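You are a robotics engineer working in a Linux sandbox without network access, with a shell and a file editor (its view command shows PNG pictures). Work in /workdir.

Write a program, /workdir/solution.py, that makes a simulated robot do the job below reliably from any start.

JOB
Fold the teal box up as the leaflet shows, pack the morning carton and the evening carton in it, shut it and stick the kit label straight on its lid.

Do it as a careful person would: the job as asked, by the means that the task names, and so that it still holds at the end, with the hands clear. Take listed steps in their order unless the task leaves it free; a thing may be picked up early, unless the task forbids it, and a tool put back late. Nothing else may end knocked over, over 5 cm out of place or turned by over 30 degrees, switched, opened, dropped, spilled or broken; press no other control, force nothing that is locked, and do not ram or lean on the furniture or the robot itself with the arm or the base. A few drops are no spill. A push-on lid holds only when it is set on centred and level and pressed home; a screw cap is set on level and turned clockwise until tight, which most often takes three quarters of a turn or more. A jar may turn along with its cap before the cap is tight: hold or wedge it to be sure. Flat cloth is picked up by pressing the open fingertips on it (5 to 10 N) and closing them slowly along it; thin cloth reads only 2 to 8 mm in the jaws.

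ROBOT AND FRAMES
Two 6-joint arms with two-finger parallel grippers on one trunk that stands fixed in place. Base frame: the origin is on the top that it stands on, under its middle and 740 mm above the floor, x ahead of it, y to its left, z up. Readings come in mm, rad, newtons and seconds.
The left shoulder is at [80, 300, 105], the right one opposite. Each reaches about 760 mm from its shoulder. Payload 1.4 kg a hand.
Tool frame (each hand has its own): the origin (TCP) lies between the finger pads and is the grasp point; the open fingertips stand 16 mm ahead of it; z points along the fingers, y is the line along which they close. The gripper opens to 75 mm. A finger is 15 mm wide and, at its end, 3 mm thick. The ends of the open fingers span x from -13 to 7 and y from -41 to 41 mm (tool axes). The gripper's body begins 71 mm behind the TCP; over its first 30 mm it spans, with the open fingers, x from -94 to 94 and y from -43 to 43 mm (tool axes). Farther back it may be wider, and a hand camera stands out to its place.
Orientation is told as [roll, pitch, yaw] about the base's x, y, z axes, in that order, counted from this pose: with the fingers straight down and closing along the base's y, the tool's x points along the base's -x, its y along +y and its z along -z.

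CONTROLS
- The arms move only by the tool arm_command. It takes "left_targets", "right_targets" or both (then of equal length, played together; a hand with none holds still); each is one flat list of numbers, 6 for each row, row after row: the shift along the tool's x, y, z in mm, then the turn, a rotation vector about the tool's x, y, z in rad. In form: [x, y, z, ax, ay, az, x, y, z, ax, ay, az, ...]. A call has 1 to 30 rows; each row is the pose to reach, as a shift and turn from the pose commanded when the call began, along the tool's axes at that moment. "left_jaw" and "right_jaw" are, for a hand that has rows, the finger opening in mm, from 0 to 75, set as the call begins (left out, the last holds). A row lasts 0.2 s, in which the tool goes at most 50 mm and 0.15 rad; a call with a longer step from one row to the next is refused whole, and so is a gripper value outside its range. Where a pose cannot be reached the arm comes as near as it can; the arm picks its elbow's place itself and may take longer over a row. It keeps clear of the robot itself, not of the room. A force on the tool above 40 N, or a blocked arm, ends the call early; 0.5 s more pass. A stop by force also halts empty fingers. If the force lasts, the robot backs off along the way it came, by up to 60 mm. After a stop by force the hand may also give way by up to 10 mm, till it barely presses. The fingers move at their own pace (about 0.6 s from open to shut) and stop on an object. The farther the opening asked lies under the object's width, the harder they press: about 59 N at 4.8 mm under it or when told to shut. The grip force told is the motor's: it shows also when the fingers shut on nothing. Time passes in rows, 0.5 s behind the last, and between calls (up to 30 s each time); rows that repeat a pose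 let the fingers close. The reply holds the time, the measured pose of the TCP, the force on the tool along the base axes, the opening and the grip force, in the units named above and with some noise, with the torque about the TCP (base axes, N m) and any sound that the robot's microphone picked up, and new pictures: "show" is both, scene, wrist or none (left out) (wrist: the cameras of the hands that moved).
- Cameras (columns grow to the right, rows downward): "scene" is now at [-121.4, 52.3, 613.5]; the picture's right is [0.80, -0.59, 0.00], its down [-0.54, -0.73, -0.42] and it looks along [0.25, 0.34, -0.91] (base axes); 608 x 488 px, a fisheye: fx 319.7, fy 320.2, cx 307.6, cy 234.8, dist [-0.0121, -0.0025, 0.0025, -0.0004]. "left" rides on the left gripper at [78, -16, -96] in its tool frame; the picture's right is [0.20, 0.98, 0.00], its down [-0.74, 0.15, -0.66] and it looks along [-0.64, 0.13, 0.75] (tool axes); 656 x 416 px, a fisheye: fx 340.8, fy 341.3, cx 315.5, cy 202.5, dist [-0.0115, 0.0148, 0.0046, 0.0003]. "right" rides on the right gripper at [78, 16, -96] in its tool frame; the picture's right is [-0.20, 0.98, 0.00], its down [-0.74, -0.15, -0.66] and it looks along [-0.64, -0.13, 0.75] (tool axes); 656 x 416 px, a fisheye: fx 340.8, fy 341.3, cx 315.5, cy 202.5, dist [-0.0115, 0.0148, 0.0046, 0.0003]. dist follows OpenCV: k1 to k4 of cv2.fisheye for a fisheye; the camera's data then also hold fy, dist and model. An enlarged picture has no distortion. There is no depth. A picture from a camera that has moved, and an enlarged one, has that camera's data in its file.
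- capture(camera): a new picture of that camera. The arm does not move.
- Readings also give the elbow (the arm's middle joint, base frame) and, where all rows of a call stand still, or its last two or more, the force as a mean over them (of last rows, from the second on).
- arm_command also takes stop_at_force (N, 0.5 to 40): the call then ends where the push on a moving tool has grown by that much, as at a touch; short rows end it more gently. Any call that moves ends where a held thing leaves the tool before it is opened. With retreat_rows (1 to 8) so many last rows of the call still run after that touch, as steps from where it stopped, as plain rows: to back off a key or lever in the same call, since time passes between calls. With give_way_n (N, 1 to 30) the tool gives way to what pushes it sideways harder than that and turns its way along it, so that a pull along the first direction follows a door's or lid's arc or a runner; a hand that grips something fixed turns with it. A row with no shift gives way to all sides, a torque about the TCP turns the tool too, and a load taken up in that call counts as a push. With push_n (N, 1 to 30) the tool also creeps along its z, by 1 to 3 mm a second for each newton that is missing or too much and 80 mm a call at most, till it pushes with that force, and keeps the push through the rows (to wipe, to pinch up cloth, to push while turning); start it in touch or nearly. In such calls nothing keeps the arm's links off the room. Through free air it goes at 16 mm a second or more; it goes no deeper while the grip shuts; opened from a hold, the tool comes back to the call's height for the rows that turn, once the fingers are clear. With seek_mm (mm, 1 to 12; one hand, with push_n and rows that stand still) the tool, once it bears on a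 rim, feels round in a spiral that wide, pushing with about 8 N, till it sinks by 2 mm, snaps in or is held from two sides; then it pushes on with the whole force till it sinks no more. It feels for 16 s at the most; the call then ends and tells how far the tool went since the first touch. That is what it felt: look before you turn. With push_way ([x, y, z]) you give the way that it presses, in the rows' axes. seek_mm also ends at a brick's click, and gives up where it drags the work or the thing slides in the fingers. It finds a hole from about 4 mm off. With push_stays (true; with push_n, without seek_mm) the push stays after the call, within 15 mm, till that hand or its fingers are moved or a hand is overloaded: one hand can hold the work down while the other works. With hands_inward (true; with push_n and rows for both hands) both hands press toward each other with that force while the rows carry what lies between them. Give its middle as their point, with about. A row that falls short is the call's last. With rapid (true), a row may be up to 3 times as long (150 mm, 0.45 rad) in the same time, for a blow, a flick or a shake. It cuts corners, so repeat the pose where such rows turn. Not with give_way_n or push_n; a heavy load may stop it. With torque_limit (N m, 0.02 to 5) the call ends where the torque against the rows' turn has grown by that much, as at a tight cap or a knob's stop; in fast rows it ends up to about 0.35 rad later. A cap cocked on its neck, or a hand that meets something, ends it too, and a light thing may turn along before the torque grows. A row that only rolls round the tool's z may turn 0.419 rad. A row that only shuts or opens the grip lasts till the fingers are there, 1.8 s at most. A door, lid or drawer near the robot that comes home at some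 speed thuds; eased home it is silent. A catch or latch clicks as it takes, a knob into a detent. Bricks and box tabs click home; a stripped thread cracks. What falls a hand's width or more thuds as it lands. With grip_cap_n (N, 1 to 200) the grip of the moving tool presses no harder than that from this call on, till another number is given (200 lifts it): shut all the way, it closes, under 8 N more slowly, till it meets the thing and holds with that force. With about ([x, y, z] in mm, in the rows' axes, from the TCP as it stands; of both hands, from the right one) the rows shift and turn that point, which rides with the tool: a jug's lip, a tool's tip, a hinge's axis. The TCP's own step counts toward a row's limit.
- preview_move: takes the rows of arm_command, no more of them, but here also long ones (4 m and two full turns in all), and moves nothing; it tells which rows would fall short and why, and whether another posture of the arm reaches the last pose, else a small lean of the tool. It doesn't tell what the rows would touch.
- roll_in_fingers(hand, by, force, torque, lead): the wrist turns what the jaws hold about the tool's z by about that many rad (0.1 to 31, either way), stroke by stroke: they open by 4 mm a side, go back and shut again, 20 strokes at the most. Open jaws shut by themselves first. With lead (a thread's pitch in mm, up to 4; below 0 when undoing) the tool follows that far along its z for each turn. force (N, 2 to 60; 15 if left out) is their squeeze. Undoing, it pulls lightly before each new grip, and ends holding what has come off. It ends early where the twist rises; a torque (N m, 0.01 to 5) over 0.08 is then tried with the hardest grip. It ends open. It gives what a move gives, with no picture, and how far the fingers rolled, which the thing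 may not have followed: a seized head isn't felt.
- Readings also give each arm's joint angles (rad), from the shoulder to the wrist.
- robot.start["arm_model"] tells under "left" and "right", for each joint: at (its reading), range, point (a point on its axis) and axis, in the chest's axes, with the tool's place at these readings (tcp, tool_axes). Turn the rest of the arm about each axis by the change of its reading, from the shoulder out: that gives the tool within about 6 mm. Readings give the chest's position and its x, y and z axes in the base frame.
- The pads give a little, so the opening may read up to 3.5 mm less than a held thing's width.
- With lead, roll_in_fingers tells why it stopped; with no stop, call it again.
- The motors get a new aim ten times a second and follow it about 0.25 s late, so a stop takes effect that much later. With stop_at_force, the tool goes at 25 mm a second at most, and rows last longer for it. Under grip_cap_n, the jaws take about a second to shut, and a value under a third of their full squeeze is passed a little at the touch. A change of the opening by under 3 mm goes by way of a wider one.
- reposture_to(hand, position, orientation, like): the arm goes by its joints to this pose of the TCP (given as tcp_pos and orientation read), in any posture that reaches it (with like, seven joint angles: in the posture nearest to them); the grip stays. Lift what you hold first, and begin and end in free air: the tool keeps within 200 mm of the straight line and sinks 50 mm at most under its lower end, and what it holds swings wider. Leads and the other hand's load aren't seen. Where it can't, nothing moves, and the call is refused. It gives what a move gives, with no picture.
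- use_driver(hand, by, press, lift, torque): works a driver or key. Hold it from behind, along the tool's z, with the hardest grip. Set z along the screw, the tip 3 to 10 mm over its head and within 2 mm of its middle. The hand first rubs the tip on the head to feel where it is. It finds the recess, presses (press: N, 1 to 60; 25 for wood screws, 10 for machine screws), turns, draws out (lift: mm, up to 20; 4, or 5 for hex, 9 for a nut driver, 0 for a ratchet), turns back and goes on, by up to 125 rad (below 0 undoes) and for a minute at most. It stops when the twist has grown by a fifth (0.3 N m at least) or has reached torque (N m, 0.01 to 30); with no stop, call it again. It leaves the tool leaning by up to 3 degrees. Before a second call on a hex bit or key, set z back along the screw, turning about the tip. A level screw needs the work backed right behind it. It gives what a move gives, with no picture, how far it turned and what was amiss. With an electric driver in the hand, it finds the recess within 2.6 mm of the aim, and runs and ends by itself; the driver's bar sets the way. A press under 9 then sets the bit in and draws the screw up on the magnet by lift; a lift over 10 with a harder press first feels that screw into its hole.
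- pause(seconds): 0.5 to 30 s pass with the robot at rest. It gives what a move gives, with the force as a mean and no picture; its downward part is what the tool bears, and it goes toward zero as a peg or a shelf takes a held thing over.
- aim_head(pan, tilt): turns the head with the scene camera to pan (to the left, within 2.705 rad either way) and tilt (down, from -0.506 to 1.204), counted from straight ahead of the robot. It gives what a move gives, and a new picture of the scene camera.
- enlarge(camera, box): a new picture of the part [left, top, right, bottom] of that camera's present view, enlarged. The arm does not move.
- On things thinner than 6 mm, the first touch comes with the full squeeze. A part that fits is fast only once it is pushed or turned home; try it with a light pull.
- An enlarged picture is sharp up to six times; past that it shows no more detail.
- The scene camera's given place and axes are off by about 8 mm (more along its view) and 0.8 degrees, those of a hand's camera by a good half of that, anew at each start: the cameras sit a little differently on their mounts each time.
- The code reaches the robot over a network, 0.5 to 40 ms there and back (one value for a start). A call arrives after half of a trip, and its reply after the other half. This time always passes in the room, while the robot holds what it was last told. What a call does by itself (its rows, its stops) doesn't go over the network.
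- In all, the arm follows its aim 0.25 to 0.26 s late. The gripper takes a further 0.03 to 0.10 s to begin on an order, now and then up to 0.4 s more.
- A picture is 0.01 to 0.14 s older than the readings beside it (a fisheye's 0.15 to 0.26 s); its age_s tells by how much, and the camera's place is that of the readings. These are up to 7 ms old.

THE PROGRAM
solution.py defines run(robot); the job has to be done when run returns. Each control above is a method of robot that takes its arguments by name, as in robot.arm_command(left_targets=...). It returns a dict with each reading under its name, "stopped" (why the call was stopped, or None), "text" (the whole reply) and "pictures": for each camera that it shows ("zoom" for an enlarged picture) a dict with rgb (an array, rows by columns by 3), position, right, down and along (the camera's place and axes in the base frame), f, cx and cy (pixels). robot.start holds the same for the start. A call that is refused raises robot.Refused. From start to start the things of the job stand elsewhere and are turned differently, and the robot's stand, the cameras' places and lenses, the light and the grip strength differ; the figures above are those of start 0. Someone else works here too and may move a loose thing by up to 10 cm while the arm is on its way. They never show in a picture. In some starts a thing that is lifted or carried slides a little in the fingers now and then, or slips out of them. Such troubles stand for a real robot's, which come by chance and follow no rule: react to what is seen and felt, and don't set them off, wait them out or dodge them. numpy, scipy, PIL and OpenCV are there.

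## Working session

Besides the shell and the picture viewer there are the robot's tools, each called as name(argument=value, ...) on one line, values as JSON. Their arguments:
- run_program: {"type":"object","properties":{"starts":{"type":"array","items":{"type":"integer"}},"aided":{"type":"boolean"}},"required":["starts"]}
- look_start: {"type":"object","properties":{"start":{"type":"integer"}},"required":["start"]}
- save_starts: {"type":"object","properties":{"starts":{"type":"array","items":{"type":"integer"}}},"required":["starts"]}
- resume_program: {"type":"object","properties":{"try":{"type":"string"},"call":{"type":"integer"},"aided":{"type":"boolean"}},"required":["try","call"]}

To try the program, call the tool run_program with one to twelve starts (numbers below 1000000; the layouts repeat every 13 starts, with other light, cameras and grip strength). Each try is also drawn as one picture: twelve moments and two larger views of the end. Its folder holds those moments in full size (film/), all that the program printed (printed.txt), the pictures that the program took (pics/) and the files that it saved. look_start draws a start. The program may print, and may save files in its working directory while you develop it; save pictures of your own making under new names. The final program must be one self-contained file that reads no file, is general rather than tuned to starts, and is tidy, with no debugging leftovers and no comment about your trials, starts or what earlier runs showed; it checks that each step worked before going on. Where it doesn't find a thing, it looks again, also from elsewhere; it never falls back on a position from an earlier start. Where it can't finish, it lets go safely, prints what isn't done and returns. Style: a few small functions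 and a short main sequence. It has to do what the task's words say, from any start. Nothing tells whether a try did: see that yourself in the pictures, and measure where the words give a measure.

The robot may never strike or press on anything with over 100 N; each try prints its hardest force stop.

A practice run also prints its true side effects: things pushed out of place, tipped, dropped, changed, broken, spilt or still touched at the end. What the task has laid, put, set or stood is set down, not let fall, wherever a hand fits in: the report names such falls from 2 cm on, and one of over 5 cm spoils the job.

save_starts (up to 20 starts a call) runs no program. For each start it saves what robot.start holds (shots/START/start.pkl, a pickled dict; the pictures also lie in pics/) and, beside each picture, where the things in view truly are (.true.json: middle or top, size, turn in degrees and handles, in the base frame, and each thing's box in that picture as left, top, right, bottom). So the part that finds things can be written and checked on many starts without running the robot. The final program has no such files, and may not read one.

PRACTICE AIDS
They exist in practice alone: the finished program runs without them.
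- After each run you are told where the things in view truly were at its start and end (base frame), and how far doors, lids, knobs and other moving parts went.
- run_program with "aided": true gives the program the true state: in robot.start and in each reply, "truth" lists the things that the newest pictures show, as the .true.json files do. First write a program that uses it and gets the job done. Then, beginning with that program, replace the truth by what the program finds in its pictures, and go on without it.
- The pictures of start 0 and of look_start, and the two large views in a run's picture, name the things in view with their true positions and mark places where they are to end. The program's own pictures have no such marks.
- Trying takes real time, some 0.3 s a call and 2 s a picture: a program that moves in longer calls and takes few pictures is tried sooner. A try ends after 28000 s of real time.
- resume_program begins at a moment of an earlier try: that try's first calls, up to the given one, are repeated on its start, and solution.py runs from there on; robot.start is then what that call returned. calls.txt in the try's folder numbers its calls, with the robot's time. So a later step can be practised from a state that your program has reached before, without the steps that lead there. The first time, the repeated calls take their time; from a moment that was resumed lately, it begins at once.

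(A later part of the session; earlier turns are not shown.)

```bash
cd /workdir/dev; cat pack.py lid.py label.py
```

```text
from side import *

# ---- The cartons ----


def approach(rig, name, plan):
    """Brings a hand before a thing as planned, and follows the thing until the hand's camera finds it where it should be."""
    for _ in range(5):
        thing = rig.things.pop(name) if name in rig.things else search(rig, [name])[name]
        arm, jaw, before, *details = plan(thing)
        rig.things[name] = thing
        arm.other.park()
        arm.travel(thing @ before, jaw=jaw)
        seen = recognise(view := arm.look(), name, rig.things.pop(name), 130)
        rig.note(f"hand sees {name} {view.score:.2f} {None if seen is None else place_of(inverse(thing) @ seen) * [1, 1, 57.3]}")  # dev
        if seen is not None:
            rig.things[name] = seen
            if length(place_of(inverse(thing) @ seen) * [1, 1, 60]) < 14:
                return arm, *details
    raise Trouble(f"the hand's camera does not find the {name}")


def carton_grasp(rig, carton, height):
    """The arm that has most room for a carton, its grasp in the carton's frame and its pose when it puts it in the box."""
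    options, rims = [], rig.rims()
    flip, skew, tilt = grid((0, np.pi), (-0.25, 0, 0.25), (-0.12, 0, 0.12))

    def room(arm, poses):
        poses = np.stack([poses, shift(z=90 - poses[:, 2, 3]) @ poses])
        return np.minimum(arm.room(poses, OPEN), gap(balls(arm.hand, joints(arm.hand, poses))[..., 1:5, :], rims) + 8).min(0).clip(max=25)

    for arm, lean, along in itertools.product(rig.arms.values(), np.arange(-0.3, 0.65, 0.15), (-15, 0, 15)):
        grasp = shift(along) @ turn("y", lean) @ aim([0, 0, 16], -Z, X)
        takes = shift(z=-12) @ turn("z", flip + skew) @ turn("x", tilt) @ grasp
        puts = rig.box @ shift(0, 5, height + 5) @ turn("z", np.array([0, np.pi])) @ grasp
        # The closing fingers set a carton straight that they meet a little askew.
        a, take = best(zip(room(arm, carton @ takes) - 25 * (abs(skew) + abs(tilt)), takes))
        b, put = best(zip(room(arm, puts), puts))
        options.append((min(a, b) - 5 * abs(lean - 0.2) - 0.2 * abs(along), arm, OPEN, shift(z=50) @ take, take, put))
    rig.note(f"grasp {best(options)[0]:.0f} {best(options)[1].hand}")  # dev
    return best(options)[1:]


def pack(rig, name, height):
    arm, take, put = approach(rig, name, lambda carton: carton_grasp(rig, carton, height))
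    take, above = rig.things.pop(name) @ take, shift(z=95 - put[2, 3]) @ put
    before = shift(*-45 * rig.box[:3, 1]) @ above
    arm.move(shift(z=45) @ take, shift(z=15) @ take, take, step=10)
    arm.pinch(40, 39, 49)
    arm.load = 45
    arm.rise(55)
    arm.travel(before)
    arm.move(above, shift(z=10) @ put, put, (put, -2 * Z), step=10)
    rig.note("put", arm)  # dev
    arm.load = 0
    arm.move(put, jaw=54, rest=3)
    arm.leave(above, before)


def is_packed(rig, name, height):
    seen = recognise(look_at(rig, rig.rims()[:, :3]), name, rig.box @ shift(0, 5, height + TOPS[name]), 45)
    return seen is not None and (np.abs(carry(inverse(rig.box) @ seen, outline(name))[:, :2]) < [82, 55]).all()
from pack import *

# ---- The lid ----


def fold_wing(arm):
    take_hold(arm.other, on_side)
    lid = panel_frames(arm.rig.folds)["lid"]

    def at(angle, shifted=0, force=0):
        way = lid[:3, :3] @ ray(X, Z, angle + 90)
        where = carry(lid, (76.6, 151, 1.5) + 38 * ray(X, Z, angle)) - 6 * way
        return arm.at(where + shifted, (52, 35, np.interp(angle, [70, 130], [0, 80])), TIP, force * way)

    fold_flap(arm, arm.hand + " wing", at, 2.1, 158)


def fold_tuck(arm):
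    """Bends the tuck flap so far alone that it stays springy enough to hold the lid shut."""
    take_hold(arm.other, on_side)
    folds, start = arm.rig.folds, arm.rig.folds.get("tuck", 0)

    def at(angle, back=0):
        flap = panel_frames({**folds, "tuck": angle})["tuck"] @ shift(0, 210, 1.5) @ turn("x", -np.pi / 2)
        return arm.at((55, 0, 28), (55, 0, 90), (0.5, 0, 16 + back), box=arm.rig.box @ flap)

    arm.travel(at(start, 50), jaw=50)
    arm.move(at(start), step=14)
    arm.pinch(30, 1, 6)
    arm.move(*[at(angle) for angle in np.linspace(start, 100, 21)])
    arm.rig.note("turned", arm)  # dev
    arm.rig.call("pause", seconds=7)
    arm.move(*[at(angle) for angle in np.linspace(100, 60, 9)])
    folds["tuck"] = 58
    arm.will_leave((at(60, 50), 14))


def on_lid(arm, x, y, above=0, force=0):
    return arm.at((x, y, LID_TOP + above), (35, 10, 0), (0.5, -1.8, 16), -force * Z)


def draw_lid(arm):
    """One open finger bends the tuck flap under and draws the lid down by it, then the other one takes the lid over."""
    folds, holder = arm.rig.folds, arm.other

    def on_rim(above, force=0):
        return holder.at((84.5, -12, 62 + above), (45, 10, 0), (3, -2, 16), -force * Z)

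    def on_tuck(state, shifted=0):
        back, lid, tuck, force, pull = state
        flap = panel_frames({"back": back, "lid": lid, "tuck": tuck})["tuck"]
        return arm.at(carry(flap, (0, 248, 0)) + shifted, (35, 30, 90), (5.8, 22.5, 16), flap[:3, :3] @ (0, pull, force))

    def over_lid(height, lean, force=0):
        return arm.at((0, -8, height), (35, lean, 90), (5.8, -22.5, 16), -force * Z)

    arm.rig.park()
    locate(arm.rig)
    holder.travel(on_rim(30), jaw=1)
    holder.move(on_rim(8), on_rim(0), on_rim(0, 12), step=6)
    holder.will_leave((on_rim(30), 1))
    start = [folds["back"], folds.get("lid", 0), folds["tuck"], 0.5, 0]
    bent = [90, start[1] + 8, 105, 2.6, 0.8]
    arm.travel(on_tuck(start, 25 * Z)[0], jaw=45)
    follow(arm, on_tuck, np.r_[np.linspace(start, bent, 8), np.linspace(bent, [90, 70, 114, 2.4, 1], 16)], 6, 10)
    arm.will_leave((over_lid(125, 20), 45))
    folds.update(back=90, lid=85, tuck=90)
    arm.move(over_lid(84, 26, 1), over_lid(63, -3, 3), over_lid(62, -3, 5), step=5)
    arm.rig.note("drawn", arm)  # dev


def shut_lid(arm):
    if arm.rig.folds.get("lid", 0) < 70:
        draw_lid(arm)
    arm.travel(on_lid(arm, 10, -35, 45), jaw=1)
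    arm.move(on_lid(arm, 10, -35, 15), on_lid(arm, 10, -35, 2, 2), on_lid(arm, 10, -35, 2, 8), step=5)
    arm.rig.call("pause", seconds=8)
    arm.rig.note("pressed", arm)  # dev
    arm.leave(on_lid(arm, 10, -35), on_lid(arm, 10, -35, 35))
    arm.rig.folds["lid"] = 90
from lid import *

# ---- The label ----

FINGER_EDGE = np.array([(6, 2, 16), (-5, 2, 16), (-17, 4, 3), (-30, 7, -11), (-50, 15, -32), (6, 7, -11), (6, 15, -32)])
LABEL_PLACE = shift(20, 0, LID_TOP)


def label_spot(azimuth):
    """Where the fingertips pinch the label, with y along the fingers."""
    return shift(np.clip(20 * azimuth, -15, 15), -28 - 5 * abs(np.sin(azimuth))) @ turn("z", azimuth)


def pinching(tilt, camera, jaw=0):
    """The hand's pose about its lower fingertip, with its camera to the right (1) or to the left (-1)."""
    return turn("x", tilt) @ aim([0, 0, 16], -Z, camera * X) @ shift(y=-camera * jaw / 2)


def scoop(azimuth, tilt, camera):
    """Poses by which the lower finger gets under the label's overhang and lifts it, and the pose that pinches it."""
    low = -2 - 15 / np.tan(tilt)
    return np.array([label_spot(azimuth) @ shift(0, y, z) @ pinching(tilt, camera, jaw)
                     for y, z, jaw in ((-28, 30, 50), (-28, low, 50), (0, low, 50), (0, 1, 50), (0, 1, 14), (0, 1, 0))])


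def laying(target, spot, tilt, camera, share=0):
    """The hand's pose with the label's far edge at its place; at share 1 the label is straight, at 0 it lies flat."""
    reach, slope = carry(inverse(spot), outline("label"))[:, 1].max(), share * (np.pi / 2 - tilt)
    return target @ spot @ shift(0, reach * (1 - np.cos(slope)), reach * np.sin(slope) + 3.5) @ pinching(tilt, camera)


def on_label(arm, x, y, above=0, force=0):
    return on_lid(arm, x + arm.side * LABEL_PLACE[0, 3], y, above + 2, force)


def feeder_gap(spheres):
    beyond = np.abs(spheres[..., :3] - (0, 38, -50)) - (60, 61, 50)
    return (length(np.maximum(beyond, 0)) + np.minimum(beyond.max(-1), 0) - spheres[..., 3]).min(-1)


def best_laying(arm, spot, camera):
    """The merit of the best way to lay the label, the label's place and the hand's tilt."""
    flip, tilt = grid((0, np.pi), np.radians(np.arange(35, 61, 5)))
    targets = arm.rig.box @ LABEL_PLACE @ turn("z", flip)
    low, high = laying(targets, spot, tilt, camera), shift(z=25) @ laying(targets, spot, tilt, camera, 1)
    presser = balls(arm.other.hand, joints(arm.other.hand, on_label(arm.other, 12, 0)[0]))
    room = np.min([arm.room(low), arm.room(high), gap(balls(arm.hand, joints(arm.hand, low))[:, 1:], presser[1:])], 0)
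    return best(zip(np.minimum(room, 15) + 20 * tilt, targets, tilt))


def label_grasp(rig, label):
    options, tilts = [], np.radians(np.arange(30, 76, 5))
    for arm, azimuth, camera in itertools.product(rig.arms.values(), np.radians(np.arange(-90, 91, 10)), (1, -1)):
        poses = scoop(azimuth, tilts, camera)
        own = balls(arm.hand, joints(arm.hand, label @ poses))[..., 1:, :]
        room = np.minimum(arm.room(label @ poses), feeder_gap(as_balls(carry(inverse(label), own[..., :3]), own[..., 3:]))).min(0)
        finger = as_balls(carry(poses[2][:, None], (FINGER_EDGE + 25 * Y) * [1, camera, 1]))
        merit, poses = best(zip(2 * np.minimum(room, 6) + 4 * np.minimum(feeder_gap(finger), 2) + 20 * tilts, poses.swapaxes(0, 1)))
        options.append((merit + best_laying(arm, label_spot(azimuth), camera)[0], arm, 50, poses[0], poses, label_spot(azimuth), camera))
    rig.note(f"grasp {best(options)[0]:.0f} {best(options)[1].hand} {place_of(best(options)[5]) * [1, 1, 57.3]} {np.degrees(np.arccos(-best(options)[3][2, 2])):.0f}")  # dev
    return best(options)[1:]


def take_label(rig):
    arm, poses, spot, camera = approach(rig, "label", lambda label: label_grasp(rig, label))
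    label = rig.things["label"]
    arm.move(*label @ poses[:4], step=6)
    rig.note("scooped", arm)  # dev
    arm.move(label @ poses[4], jaw=14, step=7, rest=1)
    arm.move(label @ poses[5], jaw=0, rest=3)
    arm.leave(label @ shift(0, 22, 65) @ poses[5], step=4)
    arm.load = 45
    return arm, spot, camera


def find_label(rig, guess):
    seen = recognise(view := look_at(rig, carry(guess, outline("label")), 25), "label", guess, 25, range(-40, 41, 8))
    rig.note(f"label {view.score:.2f} {None if seen is None else place_of(inverse(guess) @ seen) * [1, 1, 57.3]}")  # dev
    rig.check(seen is not None, "the label is lost")
    return seen


def lay_label(arm, spot, camera):
    """Lays the label down from its far edge on; the other hand pins it while the fingers draw out."""
    rig, presser = arm.rig, arm.other
    _, target, tilt = best_laying(arm, spot, camera)
    arm.travel(shift(z=25) @ laying(target, spot, tilt, camera, 1))
    fingers = arm.pose @ inverse(pinching(np.pi / 2, camera))
    spot = inverse(find_label(rig, fingers @ inverse(spot))) @ fingers
    arm.move(*[shift(z=z) @ laying(target, spot, tilt, camera, 1) for z in (20, 8)], step=6)
    arm.move(*[laying(target, spot, tilt, camera, share) for share in np.linspace(1, 0, 9)], step=4)
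    presser.travel(on_label(presser, 12, 0, 30), jaw=1)
    presser.move(on_label(presser, 12, 0, 6), on_label(presser, 12, 0), on_label(presser, 12, 0, 0, 7), step=6)
    rig.note("pinned", arm, presser)  # dev
    out = [target @ spot @ shift(0, y, z) @ pinching(tilt, camera, 12) for y, z in ((0, 4.5), (-35, 5.5), (-45, 32))]
    arm.load = 0
    arm.move(out[0], jaw=12, rest=2)
    arm.leave(*out[1:], step=3)
    return target


def smooth_label(arm):
    arm.travel(on_label(arm, 14, 0, 30), jaw=1)
    for x in (12, 24):
        arm.leave(on_label(arm, x, 0, 5), *[on_label(arm, x, y, 0, 4) for y in (0, 37, -37)], on_label(arm, x, -37, 5), step=10)
    arm.rise(30)
```

```bash
cd /workdir/dev; sed -n '/^# ---- .*oom\|BALLS/,$p' kin.py | head -60; cat fake.py fk.sh why.py sum.sh
```

```text
BALLS = np.array([(4, -18, 0, -28, 26), (3, 0, 0, 0, 37), (2, 74, 0, 68, 36), (2, 12, 0, 16, 44), (4, 82, -15, -107, 18),
                  (4, -44, 0, -115, 38), *((4, x, y, -74, r) for x, r in ((-77, 24), (-11, 30)) for y in (-25, 25)),
                  *((1, x, 0, 60, 40) for x in (65, 130, 195)), (1, 0, 0, 0, 55),
                  *((0, 0, 0, z, 41) for z in (200, 150, 100, 50)), (0, 0, 0, 0, 50)], float)
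HAND_BALLS, UPPER_BALLS = np.s_[..., :10, :], np.s_[..., 14:19, :]
# The same for the arms' feet and for the head's mast: middle and radius.
BODY = np.array([*((60, y, z, r) for y in (300, -300) for z, r in ((70, 64), (0, 88))), (0, 0, 15, 55),
                 *((24 - 0.31 * z, 0, z, 28) for z in range(70, 400, 30))], float)


def links(hand, q):
    """Frames of shoulder, elbow, wrist, hand root and tool at the joint angles q."""
    s, q = SIDE[hand], np.moveaxis(q, -1, 0)
    shoulder = shift(60, 300 * s, 105) @ turn("z", -s * q[0]) @ shift(20) @ turn("y", q[1])
    elbow = shoulder @ shift(z=UPPER_ARM) @ turn("y", q[2] - np.pi / 2)
    wrist = elbow @ shift(245, 0, 60) @ turn("y", q[3])
    root = wrist @ shift(WRIST) @ turn("z", s * (q[4] - np.pi / 2))
    tool = root @ turn("x", -s * q[5]) @ (shift(HAND, 0, -CRANK) @ turn("y", np.pi / 2))
    return shoulder, elbow, wrist, root, tool


def forward(hand, q):
    return links(hand, q)[-1]


def joints(hand, T):
    """Joint angles that put the tool at T, whether or not they lie within their ranges."""
    s = SIDE[hand]
    x, y, z = np.moveaxis(carry(T, [-CRANK, 0, -HAND]) - [60, 300 * s, 105], -1, 0)
    R = turn("z", -np.arctan2(y, x)) @ T
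    swing, pitch = np.arcsin(np.clip(R[..., 1, 2], -1, 1)), np.arctan2(R[..., 0, 2], R[..., 2, 2]) % (2 * np.pi) - np.pi / 2
    out, up = np.hypot(x, y) - 20 - WRIST * np.cos(pitch), z + WRIST * np.sin(pitch)
    bend = np.arccos(np.clip((out**2 + up**2 - UPPER_ARM**2 - FOREARM**2) / (2 * UPPER_ARM * FOREARM), -1, 1))
    lean = np.arctan2(out, up) - np.arctan2(FOREARM * np.sin(bend), UPPER_ARM + FOREARM * np.cos(bend))
    elbow, R = bend + FOREARM_BEND, turn("z", -swing) @ turn("y", -pitch) @ R
    roll = np.arctan2(R[..., 1, 0], -R[..., 2, 0])
    return np.stack([-s * np.arctan2(y, x), lean, elbow, pitch - lean - elbow + np.pi / 2, np.pi / 2 + s * swing, -s * roll], -1)


def levers(hand, q):
    """How the fingertips move with each joint, in metres for a radian."""
    shoulder, elbow, wrist, root, tool = (F[..., :3, :] for F in links(hand, q))
    s, foot = SIDE[hand], shoulder[..., 3] * Z + [60, 300 * SIDE[hand], 0]
    axes = np.stack([-s * unit(foot * Z), shoulder[..., 1], elbow[..., 1], wrist[..., 1], s * root[..., 2], -s * root[..., 0]], -2)
    pivots = np.stack([foot] + [F[..., 3] for F in (shoulder, elbow, wrist, root, root)], -2)
    return 1e-3 * np.cross(axes, carry(tool, TIP)[..., None, :] - pivots)


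def give(hand, q, push):
    """How far the soft joints give way when the fingertips exert a force."""
    return np.einsum("...ij,...j->...i", levers(hand, q), push) / STIFFNESS


def balls(hand, q, more=()):
    """Middles and radii of the balls that cover an arm."""
    table = np.vstack([BALLS, *more])
    middles = carry(np.stack(links(hand, q), -3)[..., table[:, 0].astype(int), :, :], table[:, 1:4] * [1, SIDE[hand], 1])
    return as_balls(middles, table[:, 4:])


"""kinematic stand-in for the robot: python3 fake.py MOD STARTS [FROM] ; reports limits, steps and near misses per note()"""
import sys,os,pickle,importlib,numpy as np
from geo import *
import whole,lab
os.environ['FAKE']='1'
FIX=[('table',np.eye(4),blk((-300,900),(-900,900),(-50,0))),('pole',np.eye(4),cyl((10,0,30),(-160,0,600),22)),('polefoot',np.eye(4),cyl((0,0,0),(0,0,40),50))]+[(n,shift(60,y),cyl((0,0,0),(0,0,100),42)) for n,y in (('footL',300),('footR',-300))]
SHAPE={'label':blk((-60,60),(-19,99),(-75,0)),'morning':blk((-46,46),(-22,22),(-17,0)),'evening':blk((-46,46),(-22,22),(-17,0))}
D=Dist(FIX+[(n,np.eye(4),v) for n,v in SHAPE.items()])
BOX=int(os.environ.get('BOX',0));DRAW=os.environ.get('DRAW','').split(',');IMS=[]
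class Refused(Exception): pass
class Fake:
    Refused=Refused
    def __init__(s,no):
        s.start=pickle.load(open(f'/workdir/shots/{no%13}/start.pkl','rb'));s.st=dict(s.start);s.T={h:rpy_pose(s.st[h+'_tcp_pos'],s.st[h+'_orientation']) for h in SIDE};s.n=0;s.t=0;s.bad={};s.no=no
    def flag(s,k,v): s.bad[k]=min(v,s.bad.get(k,99))
    def pieces(s): return [arm_pieces(h,joints(h,s.T[h]),s.st[h+'_gripper_width']) for h in SIDE]
    def report(s,tag):
        if s.bad: print(f'{s.no} [{s.n}] {tag}:',', '.join(f'{k} {v:.2g}' for k,v in sorted(s.bad.items(),key=lambda x:x[1])[:7]))
        s.bad={}
        if any(d and tag.startswith(d) for d in DRAW):
            B=s.rig.box;ps=s.true()[0]+s.true()[1]+box_pieces(B,s.rig.folds)+s.things()+FIX[1:]
            for e in ((60,-330,420),(0,420,330)):
                im=draw(ps,eye(carry(B,e),carry(B,[0,0,60])),f=520)[0];cv2.putText(im,tag,(4,14),0,.5,(200,0,0));IMS.append(im)
    def things(s): return [(n,T,SHAPE[n]) for n,T in s.rig.things.items() if n in SHAPE]
    def true(s,Q=None): return [arm_pieces(h,joints(h,(Q or {}).get(h,a.goal)),s.st[h+'_gripper_width']) for h,a in s.rig.arms.items()]
    def set(s,h,T):
        s.T[h]=T;s.st=dict(s.st);T=forward(h,s.rig.arms[h].wanted);s.st[h+'_tcp_pos']=T[:3,3];s.st[h+'_orientation']=pose_rpy(T)
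    def reposture_to(s,hand,position,orientation):
        s.n+=1;s.t+=1.3;s.set(hand,rpy_pose(position,orientation));return s.st
    def watch(s,paths):
        for i in range(0,max(map(len,paths.values())),1+FAST):
            Q={a.hand:p[min(i,len(p)-1)][0] for a,p in paths.items()};P=s.true(Q)
            for d,a,b in D.near(*P,5)[:1]: s.flag('ARMS '+a[:3]+'/'+b[:3],d)
            for h,p in zip(SIDE,P):
                if h not in Q: continue
                q=s.rig.arms[h].joints(Q[h]);m=np.minimum(q-LOW,HIGH-q)
                if m.min()<.02: s.flag(f"LIMIT {h} J{1+m.argmin()}",m.min())
                for d,a,b in D.near(p[3:],FIX+s.things()+p[:1],4):
                    if not (b=='table' and a[1]=='f' and a[3] in '01'): s.flag(a[:4]+'/'+b,d)
                if BOX:
                    for d,a,b in D.near(p[3:],box_pieces(s.rig.box,s.rig.folds),2):
                        if not (a[1]=='f' and a[3]=='0' and BOX==1): s.flag(a[:3]+'/'+b,d)
    def arm_command(s,**k):
        s.n+=1;n=max(len(k.get(h+'_targets',[])) for h in SIDE)//6
        for h in SIDE:
            if h+'_jaw' in k: s.st[h+'_gripper_width']=k[h+'_jaw']
            if h+'_targets' in k:
                P=[s.T[h]@from_row(r) for r in np.reshape(k[h+'_targets'],(-1,6))]
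                for a,b in zip([s.T[h]]+P,P):
                    r=to_row(inverse(a)@b)
                    if np.linalg.norm(r[:3])>50 or np.linalg.norm(r[3:])>.15: s.flag('STEP '+h,-np.linalg.norm(r[3:]))
                s.set(h,P[-1])
        s.t+=.2*n+.5;return s.st
    def pause(s,seconds): s.n+=1;s.t+=seconds;return s.st
    def aim_head(s,**k): s.n+=1;return s.st
    def capture(s,**k): s.n+=1;return s.st
    def enlarge(s,**k): s.n+=1;return dict(s.st,pictures={'zoom':s.start['pictures']['scene']})
FAST=1
EDGE=[350,305,320,320,405,315,405,300,315,322,367,405,320]
def setup(rig,no):
    rig.box,rig.things=lab.truths(no);rig.borders=0*whole.LANES+EDGE[no]
    if no in (4,6,11):
        L=whole.LANES;c,x,k={4:(-7,406,-.05),6:(-100,410,-.035),11:(-292,360,.23)}[no];rig.borders=np.where(abs(L-c)>208,616,x+k*(L-c));rig.walls=[(x+135,y,140,265,.45) for x,y in zip(rig.borders[::4],L[::4]) if x<480]
if __name__=='__main__':
    W=whole;lab.Lab.fake=True;play=W.Rig.play;check=W.Rig.check
    def played(r,paths,*a,**k): play(r,paths,*a,**k);r.robot.watch(paths)
    lab.Lab.play=played;lab.Lab.check=lambda r,g,c:check(r,g or any(w in c for w in('grasp missed','click','slipped','blocked')),c)
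    V=type('V',(),{'score':1});W.get_bearings.__code__=(lambda rig:survey(rig)).__code__
    W.survey=lambda rig:(setup(rig,rig.robot.no),rig.park());W.locate=lambda *a:None;W.Arm.look=lambda a:V;W.look_at=lambda *a:V;W.recognise=lambda v,n,g,*a:g
    if not os.environ.get('LAY'):
        def lay(rig,merit): s,rig.box=W.best_place(rig,merit,rig.box if rig.walls else place(np.median(rig.borders)-110,rig.box[1,3]/2,-np.pi/2));rig.note(f'goal {s:.0f} {place_of(rig.box)*[1,1,57.3]}')
        W.lay_out=lay
    for no in (range(13) if sys.argv[1]=='all' else map(int,sys.argv[1].split(','))):
        os.makedirs(f'/tmp/fake_start{no}',exist_ok=True);os.chdir(f'/tmp/fake_start{no}')
        f=Fake(no);lab.run(f,*sys.argv[2:3],most=0)
        f.report('end');print(no,'calls',f.n,'time',round(f.t),'box',place_of(f.rig.box))
    if IMS:
        from mont import mont;mont(IMS,4,400)
#!/bin/sh
cd /workdir/dev; python3 build.py; export OMP_NUM_THREADS=1
python3 fake.py $1 $3 > /tmp/a.txt 2>&1 & python3 fake.py $2 $3 > /tmp/b.txt 2>&1; wait; cat /tmp/a.txt /tmp/b.txt | cut -c1-170
for n in $(echo $1,$2 | tr , ' '); do echo -n "$n: "; grep -E '>>|better|goal|grasp|tight' /tmp/fake_start$n/out.txt | awk '{if($2==">>"){if(p!="")printf "%s; ",p; n=$3; p=($5<6)?n" "$4" "$5:""} else if($2=="better"){p=($4<6)?n" "$3" "$4:""} else if($2=="tight") printf "tight%s@%s; ",$4,$1; else if($3<8||($2=="grasp"&&NF>5&&$3<55)) printf "%s %s; ",$2,$3} END{print p}'; done
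"""why.py LAYOUT steps [x,y,yaw ...]: what limits the steps at these places, or at their best places"""
import sys,inspect
from lab import *
import fake
class R: start=pickle.load(open('/workdir/shots/10/start.pkl','rb'))
EARS={f'{s} {w} ear':88 for s in SIDE for w in ('front','back')}
def sh(h): return {f'{h} {p}':90 for p in ('outer','top','inner')}
def STEPS(h):
    o='left' if h=='right' else 'right';T={'front':85,'back':85,**EARS,**sh(h),**sh(o)};W={**T,'left wing':88,'right wing':88};E={'back':67,'front':64,**EARS};S={'back':85,'front':85,**EARS,**sh(o)}
    return {'lift':(lift_lid,{}),'back':(bend_back,{}),'front':(bend_front,{'back':42}),'grip':(grip_front,{'back':42,'front':50}),'back2':(raise_back,{'back':42,'front':54}),
    'fear':(fold_front_ear,{'back':75,'front':64}),'bear':(fold_back_ear,{'back':70,'front':64}),'raise':(raise_side,E),'side1':(close_first_side,{**E,h+' outer':48}),
    'raise2':(raise_side,S),'side2':(close_second_side,{**S,h+' outer':48}),'wing':(fold_wing,T),'tuck':(fold_tuck,W),'shut':(shut_lid,{**W,'tuck':57})}
_play=Rehearsal.play
def play(self,paths,jaw=None,cap=200):
    n=len(self.moments);_play(self,paths,jaw,cap)
    fr=[f for f in inspect.stack(0) if f.function not in ('play','move','travel','leave','rise','release','park','pinch','follow')][0]
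    src=open(fr.filename).read().split('\n');d=max(i for i in range(fr.lineno) if src[i].startswith('def '))
    self.__dict__.setdefault('tags',[]).extend([f'{fr.function}+{fr.lineno-d-1}']*(len(self.moments)-n))
Rehearsal.play=play
def why(rig,r,B,k=3):
    bad={}
    for m,tag in zip(r.moments,r.tags):
        bs=[]
        for h,(T,push,jaw) in m.items():
            q=joints(h,B@T);qq=rig.arms[h].joints(B@T);led=qq+give(h,qq,B[:3,:3]@push);j=np.minimum(qq-LOW,HIGH-qq).argmin();b=balls(h,q)
            tips=np.vstack([b[:10],as_balls(carry(B@T,[(0,s*jaw/2,16) for s in (1,-1)]))]);O=rig.obstacles();g=[post_gap(tips,o[None]) for o in O]
            for key,v in [(f'J{j+1}{"-+"[int(qq[j]>(LOW+HIGH)[j]/2)]}',leeway(qq)),('led',leeway(led)+12),('pole' if gap(b[:10],BODY[4:])==body_gap(b) else 'body',min(body_gap(balls(h,qq)),body_gap(balls(h,led)))),('table',(b[1:10,2]-b[1:10,3]).min()+8),(f'thing{O[np.argmin(g),3]:.0f}',min(g)),('parked',gap(b[:10],balls(rig.arms[h].other.hand,PARKED)[14:]))]:
                if v<bad.get(h[0]+key,(999,))[0]: bad[h[0]+key]=v,tag
            bs.append(balls(h,np.stack([q,led]))[:,:13])
        if len(bs)==2 and (v:=gap(*bs).min())<bad.get('arms',(999,))[0]: bad['arms']=v,tag
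    c=crowding(rig,B,8)
    return (f'c{c:.0f} ' if c else '')+'; '.join(f'{n} {v:.0f} {t}' for n,(v,t) in sorted(bad.items(),key=lambda x:x[1])[:k] if v<10)
if __name__=='__main__':
  for no in map(int,sys.argv[1].split(',')):
    rig=Rig(R);fake.setup(rig,no)
    for n in STEPS('left') if sys.argv[2]=='all' else sys.argv[2].split(','):
        for h in SIDE:
            f,rig.folds=STEPS(h)[n];r=Rehearsal(rig,h,f)
            for p in sys.argv[3:]:
                x,y,a=eval(p);print(no,n,h[0],p,why(rig,r,place(x,y,np.radians(a))))
            if not sys.argv[3:]:
                s,B=best_place(rig,judge(rig,h,f),place(220,rig.box[1,3]/2,-1.57))
                if s<7: print(no,n,h[0],f'{s:.0f}',np.round(place_of(B)*[1,1,57.3]).astype(int),why(rig,r,B),flush=True)
#!/bin/sh
# sum.sh RUN: one line per step
for d in /workdir/runs/$1_*; do echo "-- $(basename $d)"; awk '/>>/{printf "%s %s%s ",$3,substr($4,1,1),$5} /better/{printf "->%s%s ",substr($3,1,1),$4} / pushed /{printf "p "} /located/{l=$0; sub(/.*\) /,"",l); sub(/ +$/,"",l)} /^===/{if(l!="")printf "%s ",l; l=""; printf "@%s; ",$3} /TROUBLE|^G |Error|END|poor|tight|letting/{printf "\n%s\n",substr($0,1,170)} END{print ""}' $d/out.txt | grep -v '^$'; done
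```

```bash
cd /workdir/dev; sed -n '/^def as_balls/,$p' kin.py; cat ed.py; sed -n '/^def overlap/,$p' see.py | head -70; sh sum.sh 068 | cut -c1-260
```

```text
def as_balls(points, radius=0):
    return np.concatenate([points, 0 * points[..., :1] + radius], -1)


def gap(a, b):
    a, b = a[..., :, None, :], b[..., None, :, :]
    return (length(a[..., :3] - b[..., :3]) - a[..., 3] - b[..., 3]).min((-1, -2))


def body_gap(own):
    """The least gap between a hand and its own upper arm or the robot's fixed parts."""
    return np.minimum(gap(own[HAND_BALLS], own[UPPER_BALLS]), gap(own[HAND_BALLS], BODY))


def post_gap(a, posts):
    """The least gap between balls and upright posts, which are given by x, y, radius, height and taper."""
    a = a[..., None, :]
    aside = length(a[..., :2] - posts[:, :2]) - posts[:, 2] + posts[:, 4] * a[..., 2]
    return (np.maximum(aside / np.hypot(1, posts[:, 4]), a[..., 2] - posts[:, 3]) - a[..., 3]).min((-1, -2), initial=999)


def leeway(q):
    """The joints' least distance from their limits, reckoned as millimetres of room."""
    return 200 * (np.minimum(q - LOW, HIGH - q).min(-1) - 0.02)


def rpy_pose(p, rpy):
    return frame(Rotation.from_euler("xyz", rpy).as_matrix() @ DOWN, p)


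def pose_rpy(T):
    return Rotation.from_matrix(T[:3, :3] @ DOWN).as_euler("xyz")
def sub(f,a,b):
    s=open(f).read(); assert s.count(a)==1,(f,a[:60],s.count(a)); open(f,'w').write(s.replace(a,b))
def fun(f,name,new):
    """replaces a top-level function"""
    import re
    s=open(f).read(); m=re.search(rf'^def {name}\(.*?(?=^\S|\Z)(?<=\n)',s,re.S|re.M); assert m,(f,name)
    end=m.end()==len(s)
    open(f,'w').write((s[:m.start()]+(new.strip('\n')+'\n\n\n' if new.strip() else '')+s[m.end():]).rstrip('\n')+'\n')
def overlap(view, box):
    """A function that tells how well the box at a place and with given folds agrees with the view's teal."""
    teal = cv2.resize(view.colours[..., TEAL], None, fx=0.25, fy=0.25, interpolation=cv2.INTER_AREA)
    free = np.ones_like(teal)
    for *middle, radius in view.screens:
        u, v = view.pixels([middle, middle + radius * view.pose[:3, 0]]) / 4
        cv2.circle(free, np.clip(u, -9999, 9999).astype(int).tolist(), int(min(length(v - u), 999)), 0.2, -1)
    worth = teal - free * (1 - teal)
    return lambda B, folds: (worth * cover(view, inverse(B) @ view.pose, folds, 4)).sum()


def rough_fit(view, box, folds, ranges):
    """The box's place near a guess and its folds within their ranges, by the area that they cover."""
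    agreement = overlap(view, box)
    for size in (1, 0.5):
        for name, (low, high) in ranges.items():
            angles = np.r_[folds.get(name, 0), np.arange(low, high + 1, 5)]
            folds = best((agreement(box, {**folds, name: a}) - 0.5 * abs(a - angles[0]), {**folds, name: a}) for a in angles)[1]
        for step in np.diag([6, 6, 0.04]) * size:
            box = best((agreement(box @ place(*n * step), folds) - abs(n), box @ place(*n * step)) for n in range(-4, 5))[1]
    return box, folds


def fit_box(view, box, folds, ranges):
    """The box's place and folds in a view, and the share of its visible edges that bear them out."""
    box, folds = rough_fit(view, box, folds, ranges)
    spreads = [6 if name in ranges else 2 if folds.get(name) else 0.2 if name == "base" else 1 for name in PANELS]

    def unpack(v):
        return box @ place(*v[:3] * [10, 10, 0.07]), {n: folds.get(n, 0) + d for n, d in zip(PANELS, v[3:] * spreads)}

    def misses(v):
        B, angles = unpack(v)
        off = edge_misses(view, inverse(B) @ view.pose, angles, edges) / (0.2 * reach)
        return np.r_[2 * v, off / (1 + off**2) ** 0.35]

    v = np.zeros(3 + len(spreads))
    for reach in (14, 8, 4, 2.5):
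        B, angles = unpack(v)
        edges, share = find_edges(view, inverse(B) @ view.pose, angles, reach)
        v = least_squares(misses, v, method="lm", ftol=1e-2).x
    return *unpack(v), share


def sight_fingertips(views, camera):
    """Pixels of the two open fingertips, which alone stay dark in all of a hand's views."""
    bright, tips = np.sort([view.rgb[..., 1] for view in views], 0)[-2].astype(np.float32), []
    for mark in TIP_MARKS:
        tip, root = views[0].pixels([mark, mark + [-4, 3 * np.sign(mark[1]), -35]], camera)
        u, v = np.round(tip).astype(int)
        about = cv2.resize(bright[v - 45:v + 75, u - 60:u + 60], None, fx=4, fy=4, interpolation=cv2.INTER_CUBIC)
        dark = about < (np.percentile(about, 5) + np.percentile(about[:100], 30)) / 2
        _, labels, stats, _ = cv2.connectedComponentsWithStats(dark.astype(np.uint8))
        rows, columns = np.nonzero(labels == 1 + stats[1:, cv2.CC_STAT_AREA].argmax())
        spots = (np.c_[columns, rows] - 1.5) / 4 + [u - 60, v - 45]
        ahead = spots @ unit(tip - root)
        tips.append(spots[ahead > ahead.max() - 1.5].mean(0))
    return np.array(tips)
-- 068_start1
@95; p p 
TROUBLE a pose was out of reach ['lay_out', 'push_blank', 'move']
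TROUBLE The truth value of an array with more than one element is ambiguous. Use a.any() or a.all() ['lay_out', 'best_place', '<lambda>', '<lambda>', 'merit', 'ill_luck',
TROUBLE The truth value of an array with more than one element is ambiguous. Use a.any() or a.all() ['lay_out', 'best_place', '<lambda>', '<lambda>', 'merit', 'ill_luck',
-- 068_start10
@86; p p p p @110; lift_lid l15 B12/11 @123; bend_back l15 B42/43 @139; bend_front l15 B38/39 F55/55 @150; raise_back l15 B79/79 F55/55 @166; @167; fold_front_ear l15 B76/75 F91/91 lFE88/87 @184; fold_back_ear l15 B69/68 F91/90 lBE86/86 @194; @195; fold_front_
TROUBLE the right hand is blocked ['fold_ears', 'fold_back_ear', 'fold_ear', 'fold_flap', 'move']
fold_back_ear r9 
TROUBLE the right hand is blocked ['fold_ears', 'fold_back_ear', 'fold_ear', 'fold_flap', 'move']
fold_back_ear r5 ->r14 B67/67 F90/89 rBE88/87 @255; raise_side r-45 ->r13 B68/68 F91/90 rO48/47 @268; close_first_side r11 
TROUBLE the right tab did not click into its slot ['close_first_side', 'seat_tab']
-- 068_start4
@86; p p @97; lift_lid r15 
TROUBLE the finger slipped off the card's edge ['lift_lid']
p @113; lift_lid l10 
TROUBLE the finger slipped off the card's edge ['lift_lid']
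B-0 B1/1 F1/0 @124; lift_lid r4 B9/9 @137; bend_back l8 B39/38  <146:the right forearm leant on something, up to 4 N> @153; bend_front r10 
TROUBLE the right hand's grasp missed ['bend_front', 'pinch']
-- 068_start5
@100; 
G right {} (np.float64(1.66), "the arm would meet the robot's body")
G right {5: 0.6} (np.float64(1.42), "the arm would meet the robot's body")
G right {2: 1.3, 3: 0.9} None
G right {1: 0.1, 2: 1.9, 3: 0.9} (np.float64(1.58), "the arm would meet the robot's body")
G left {} None
G left {5: -1.7} (np.float64(1.1), "the arm would meet the robot's body")
G left {5: 0} (np.float64(1.14), "the arm would meet the robot's body")
G left {5: 1.06} None
G left {4: 1.6} None
G left {3: 1.2} None
p p p p 
TROUBLE a pose was out of reach ['lay_out', 'push_blank', 'travel']
TROUBLE The truth value of an array with more than one element is ambiguous. Use a.any() or a.all() ['lay_out', 'best_place', '<lambda>', '<lambda>', 'merit', 'ill_luck',
TROUBLE The truth value of an array with more than one element is ambiguous. Use a.any() or a.all() ['lay_out', 'best_place', '<lambda>', '<lambda>', 'merit', 'ill_luck',
```

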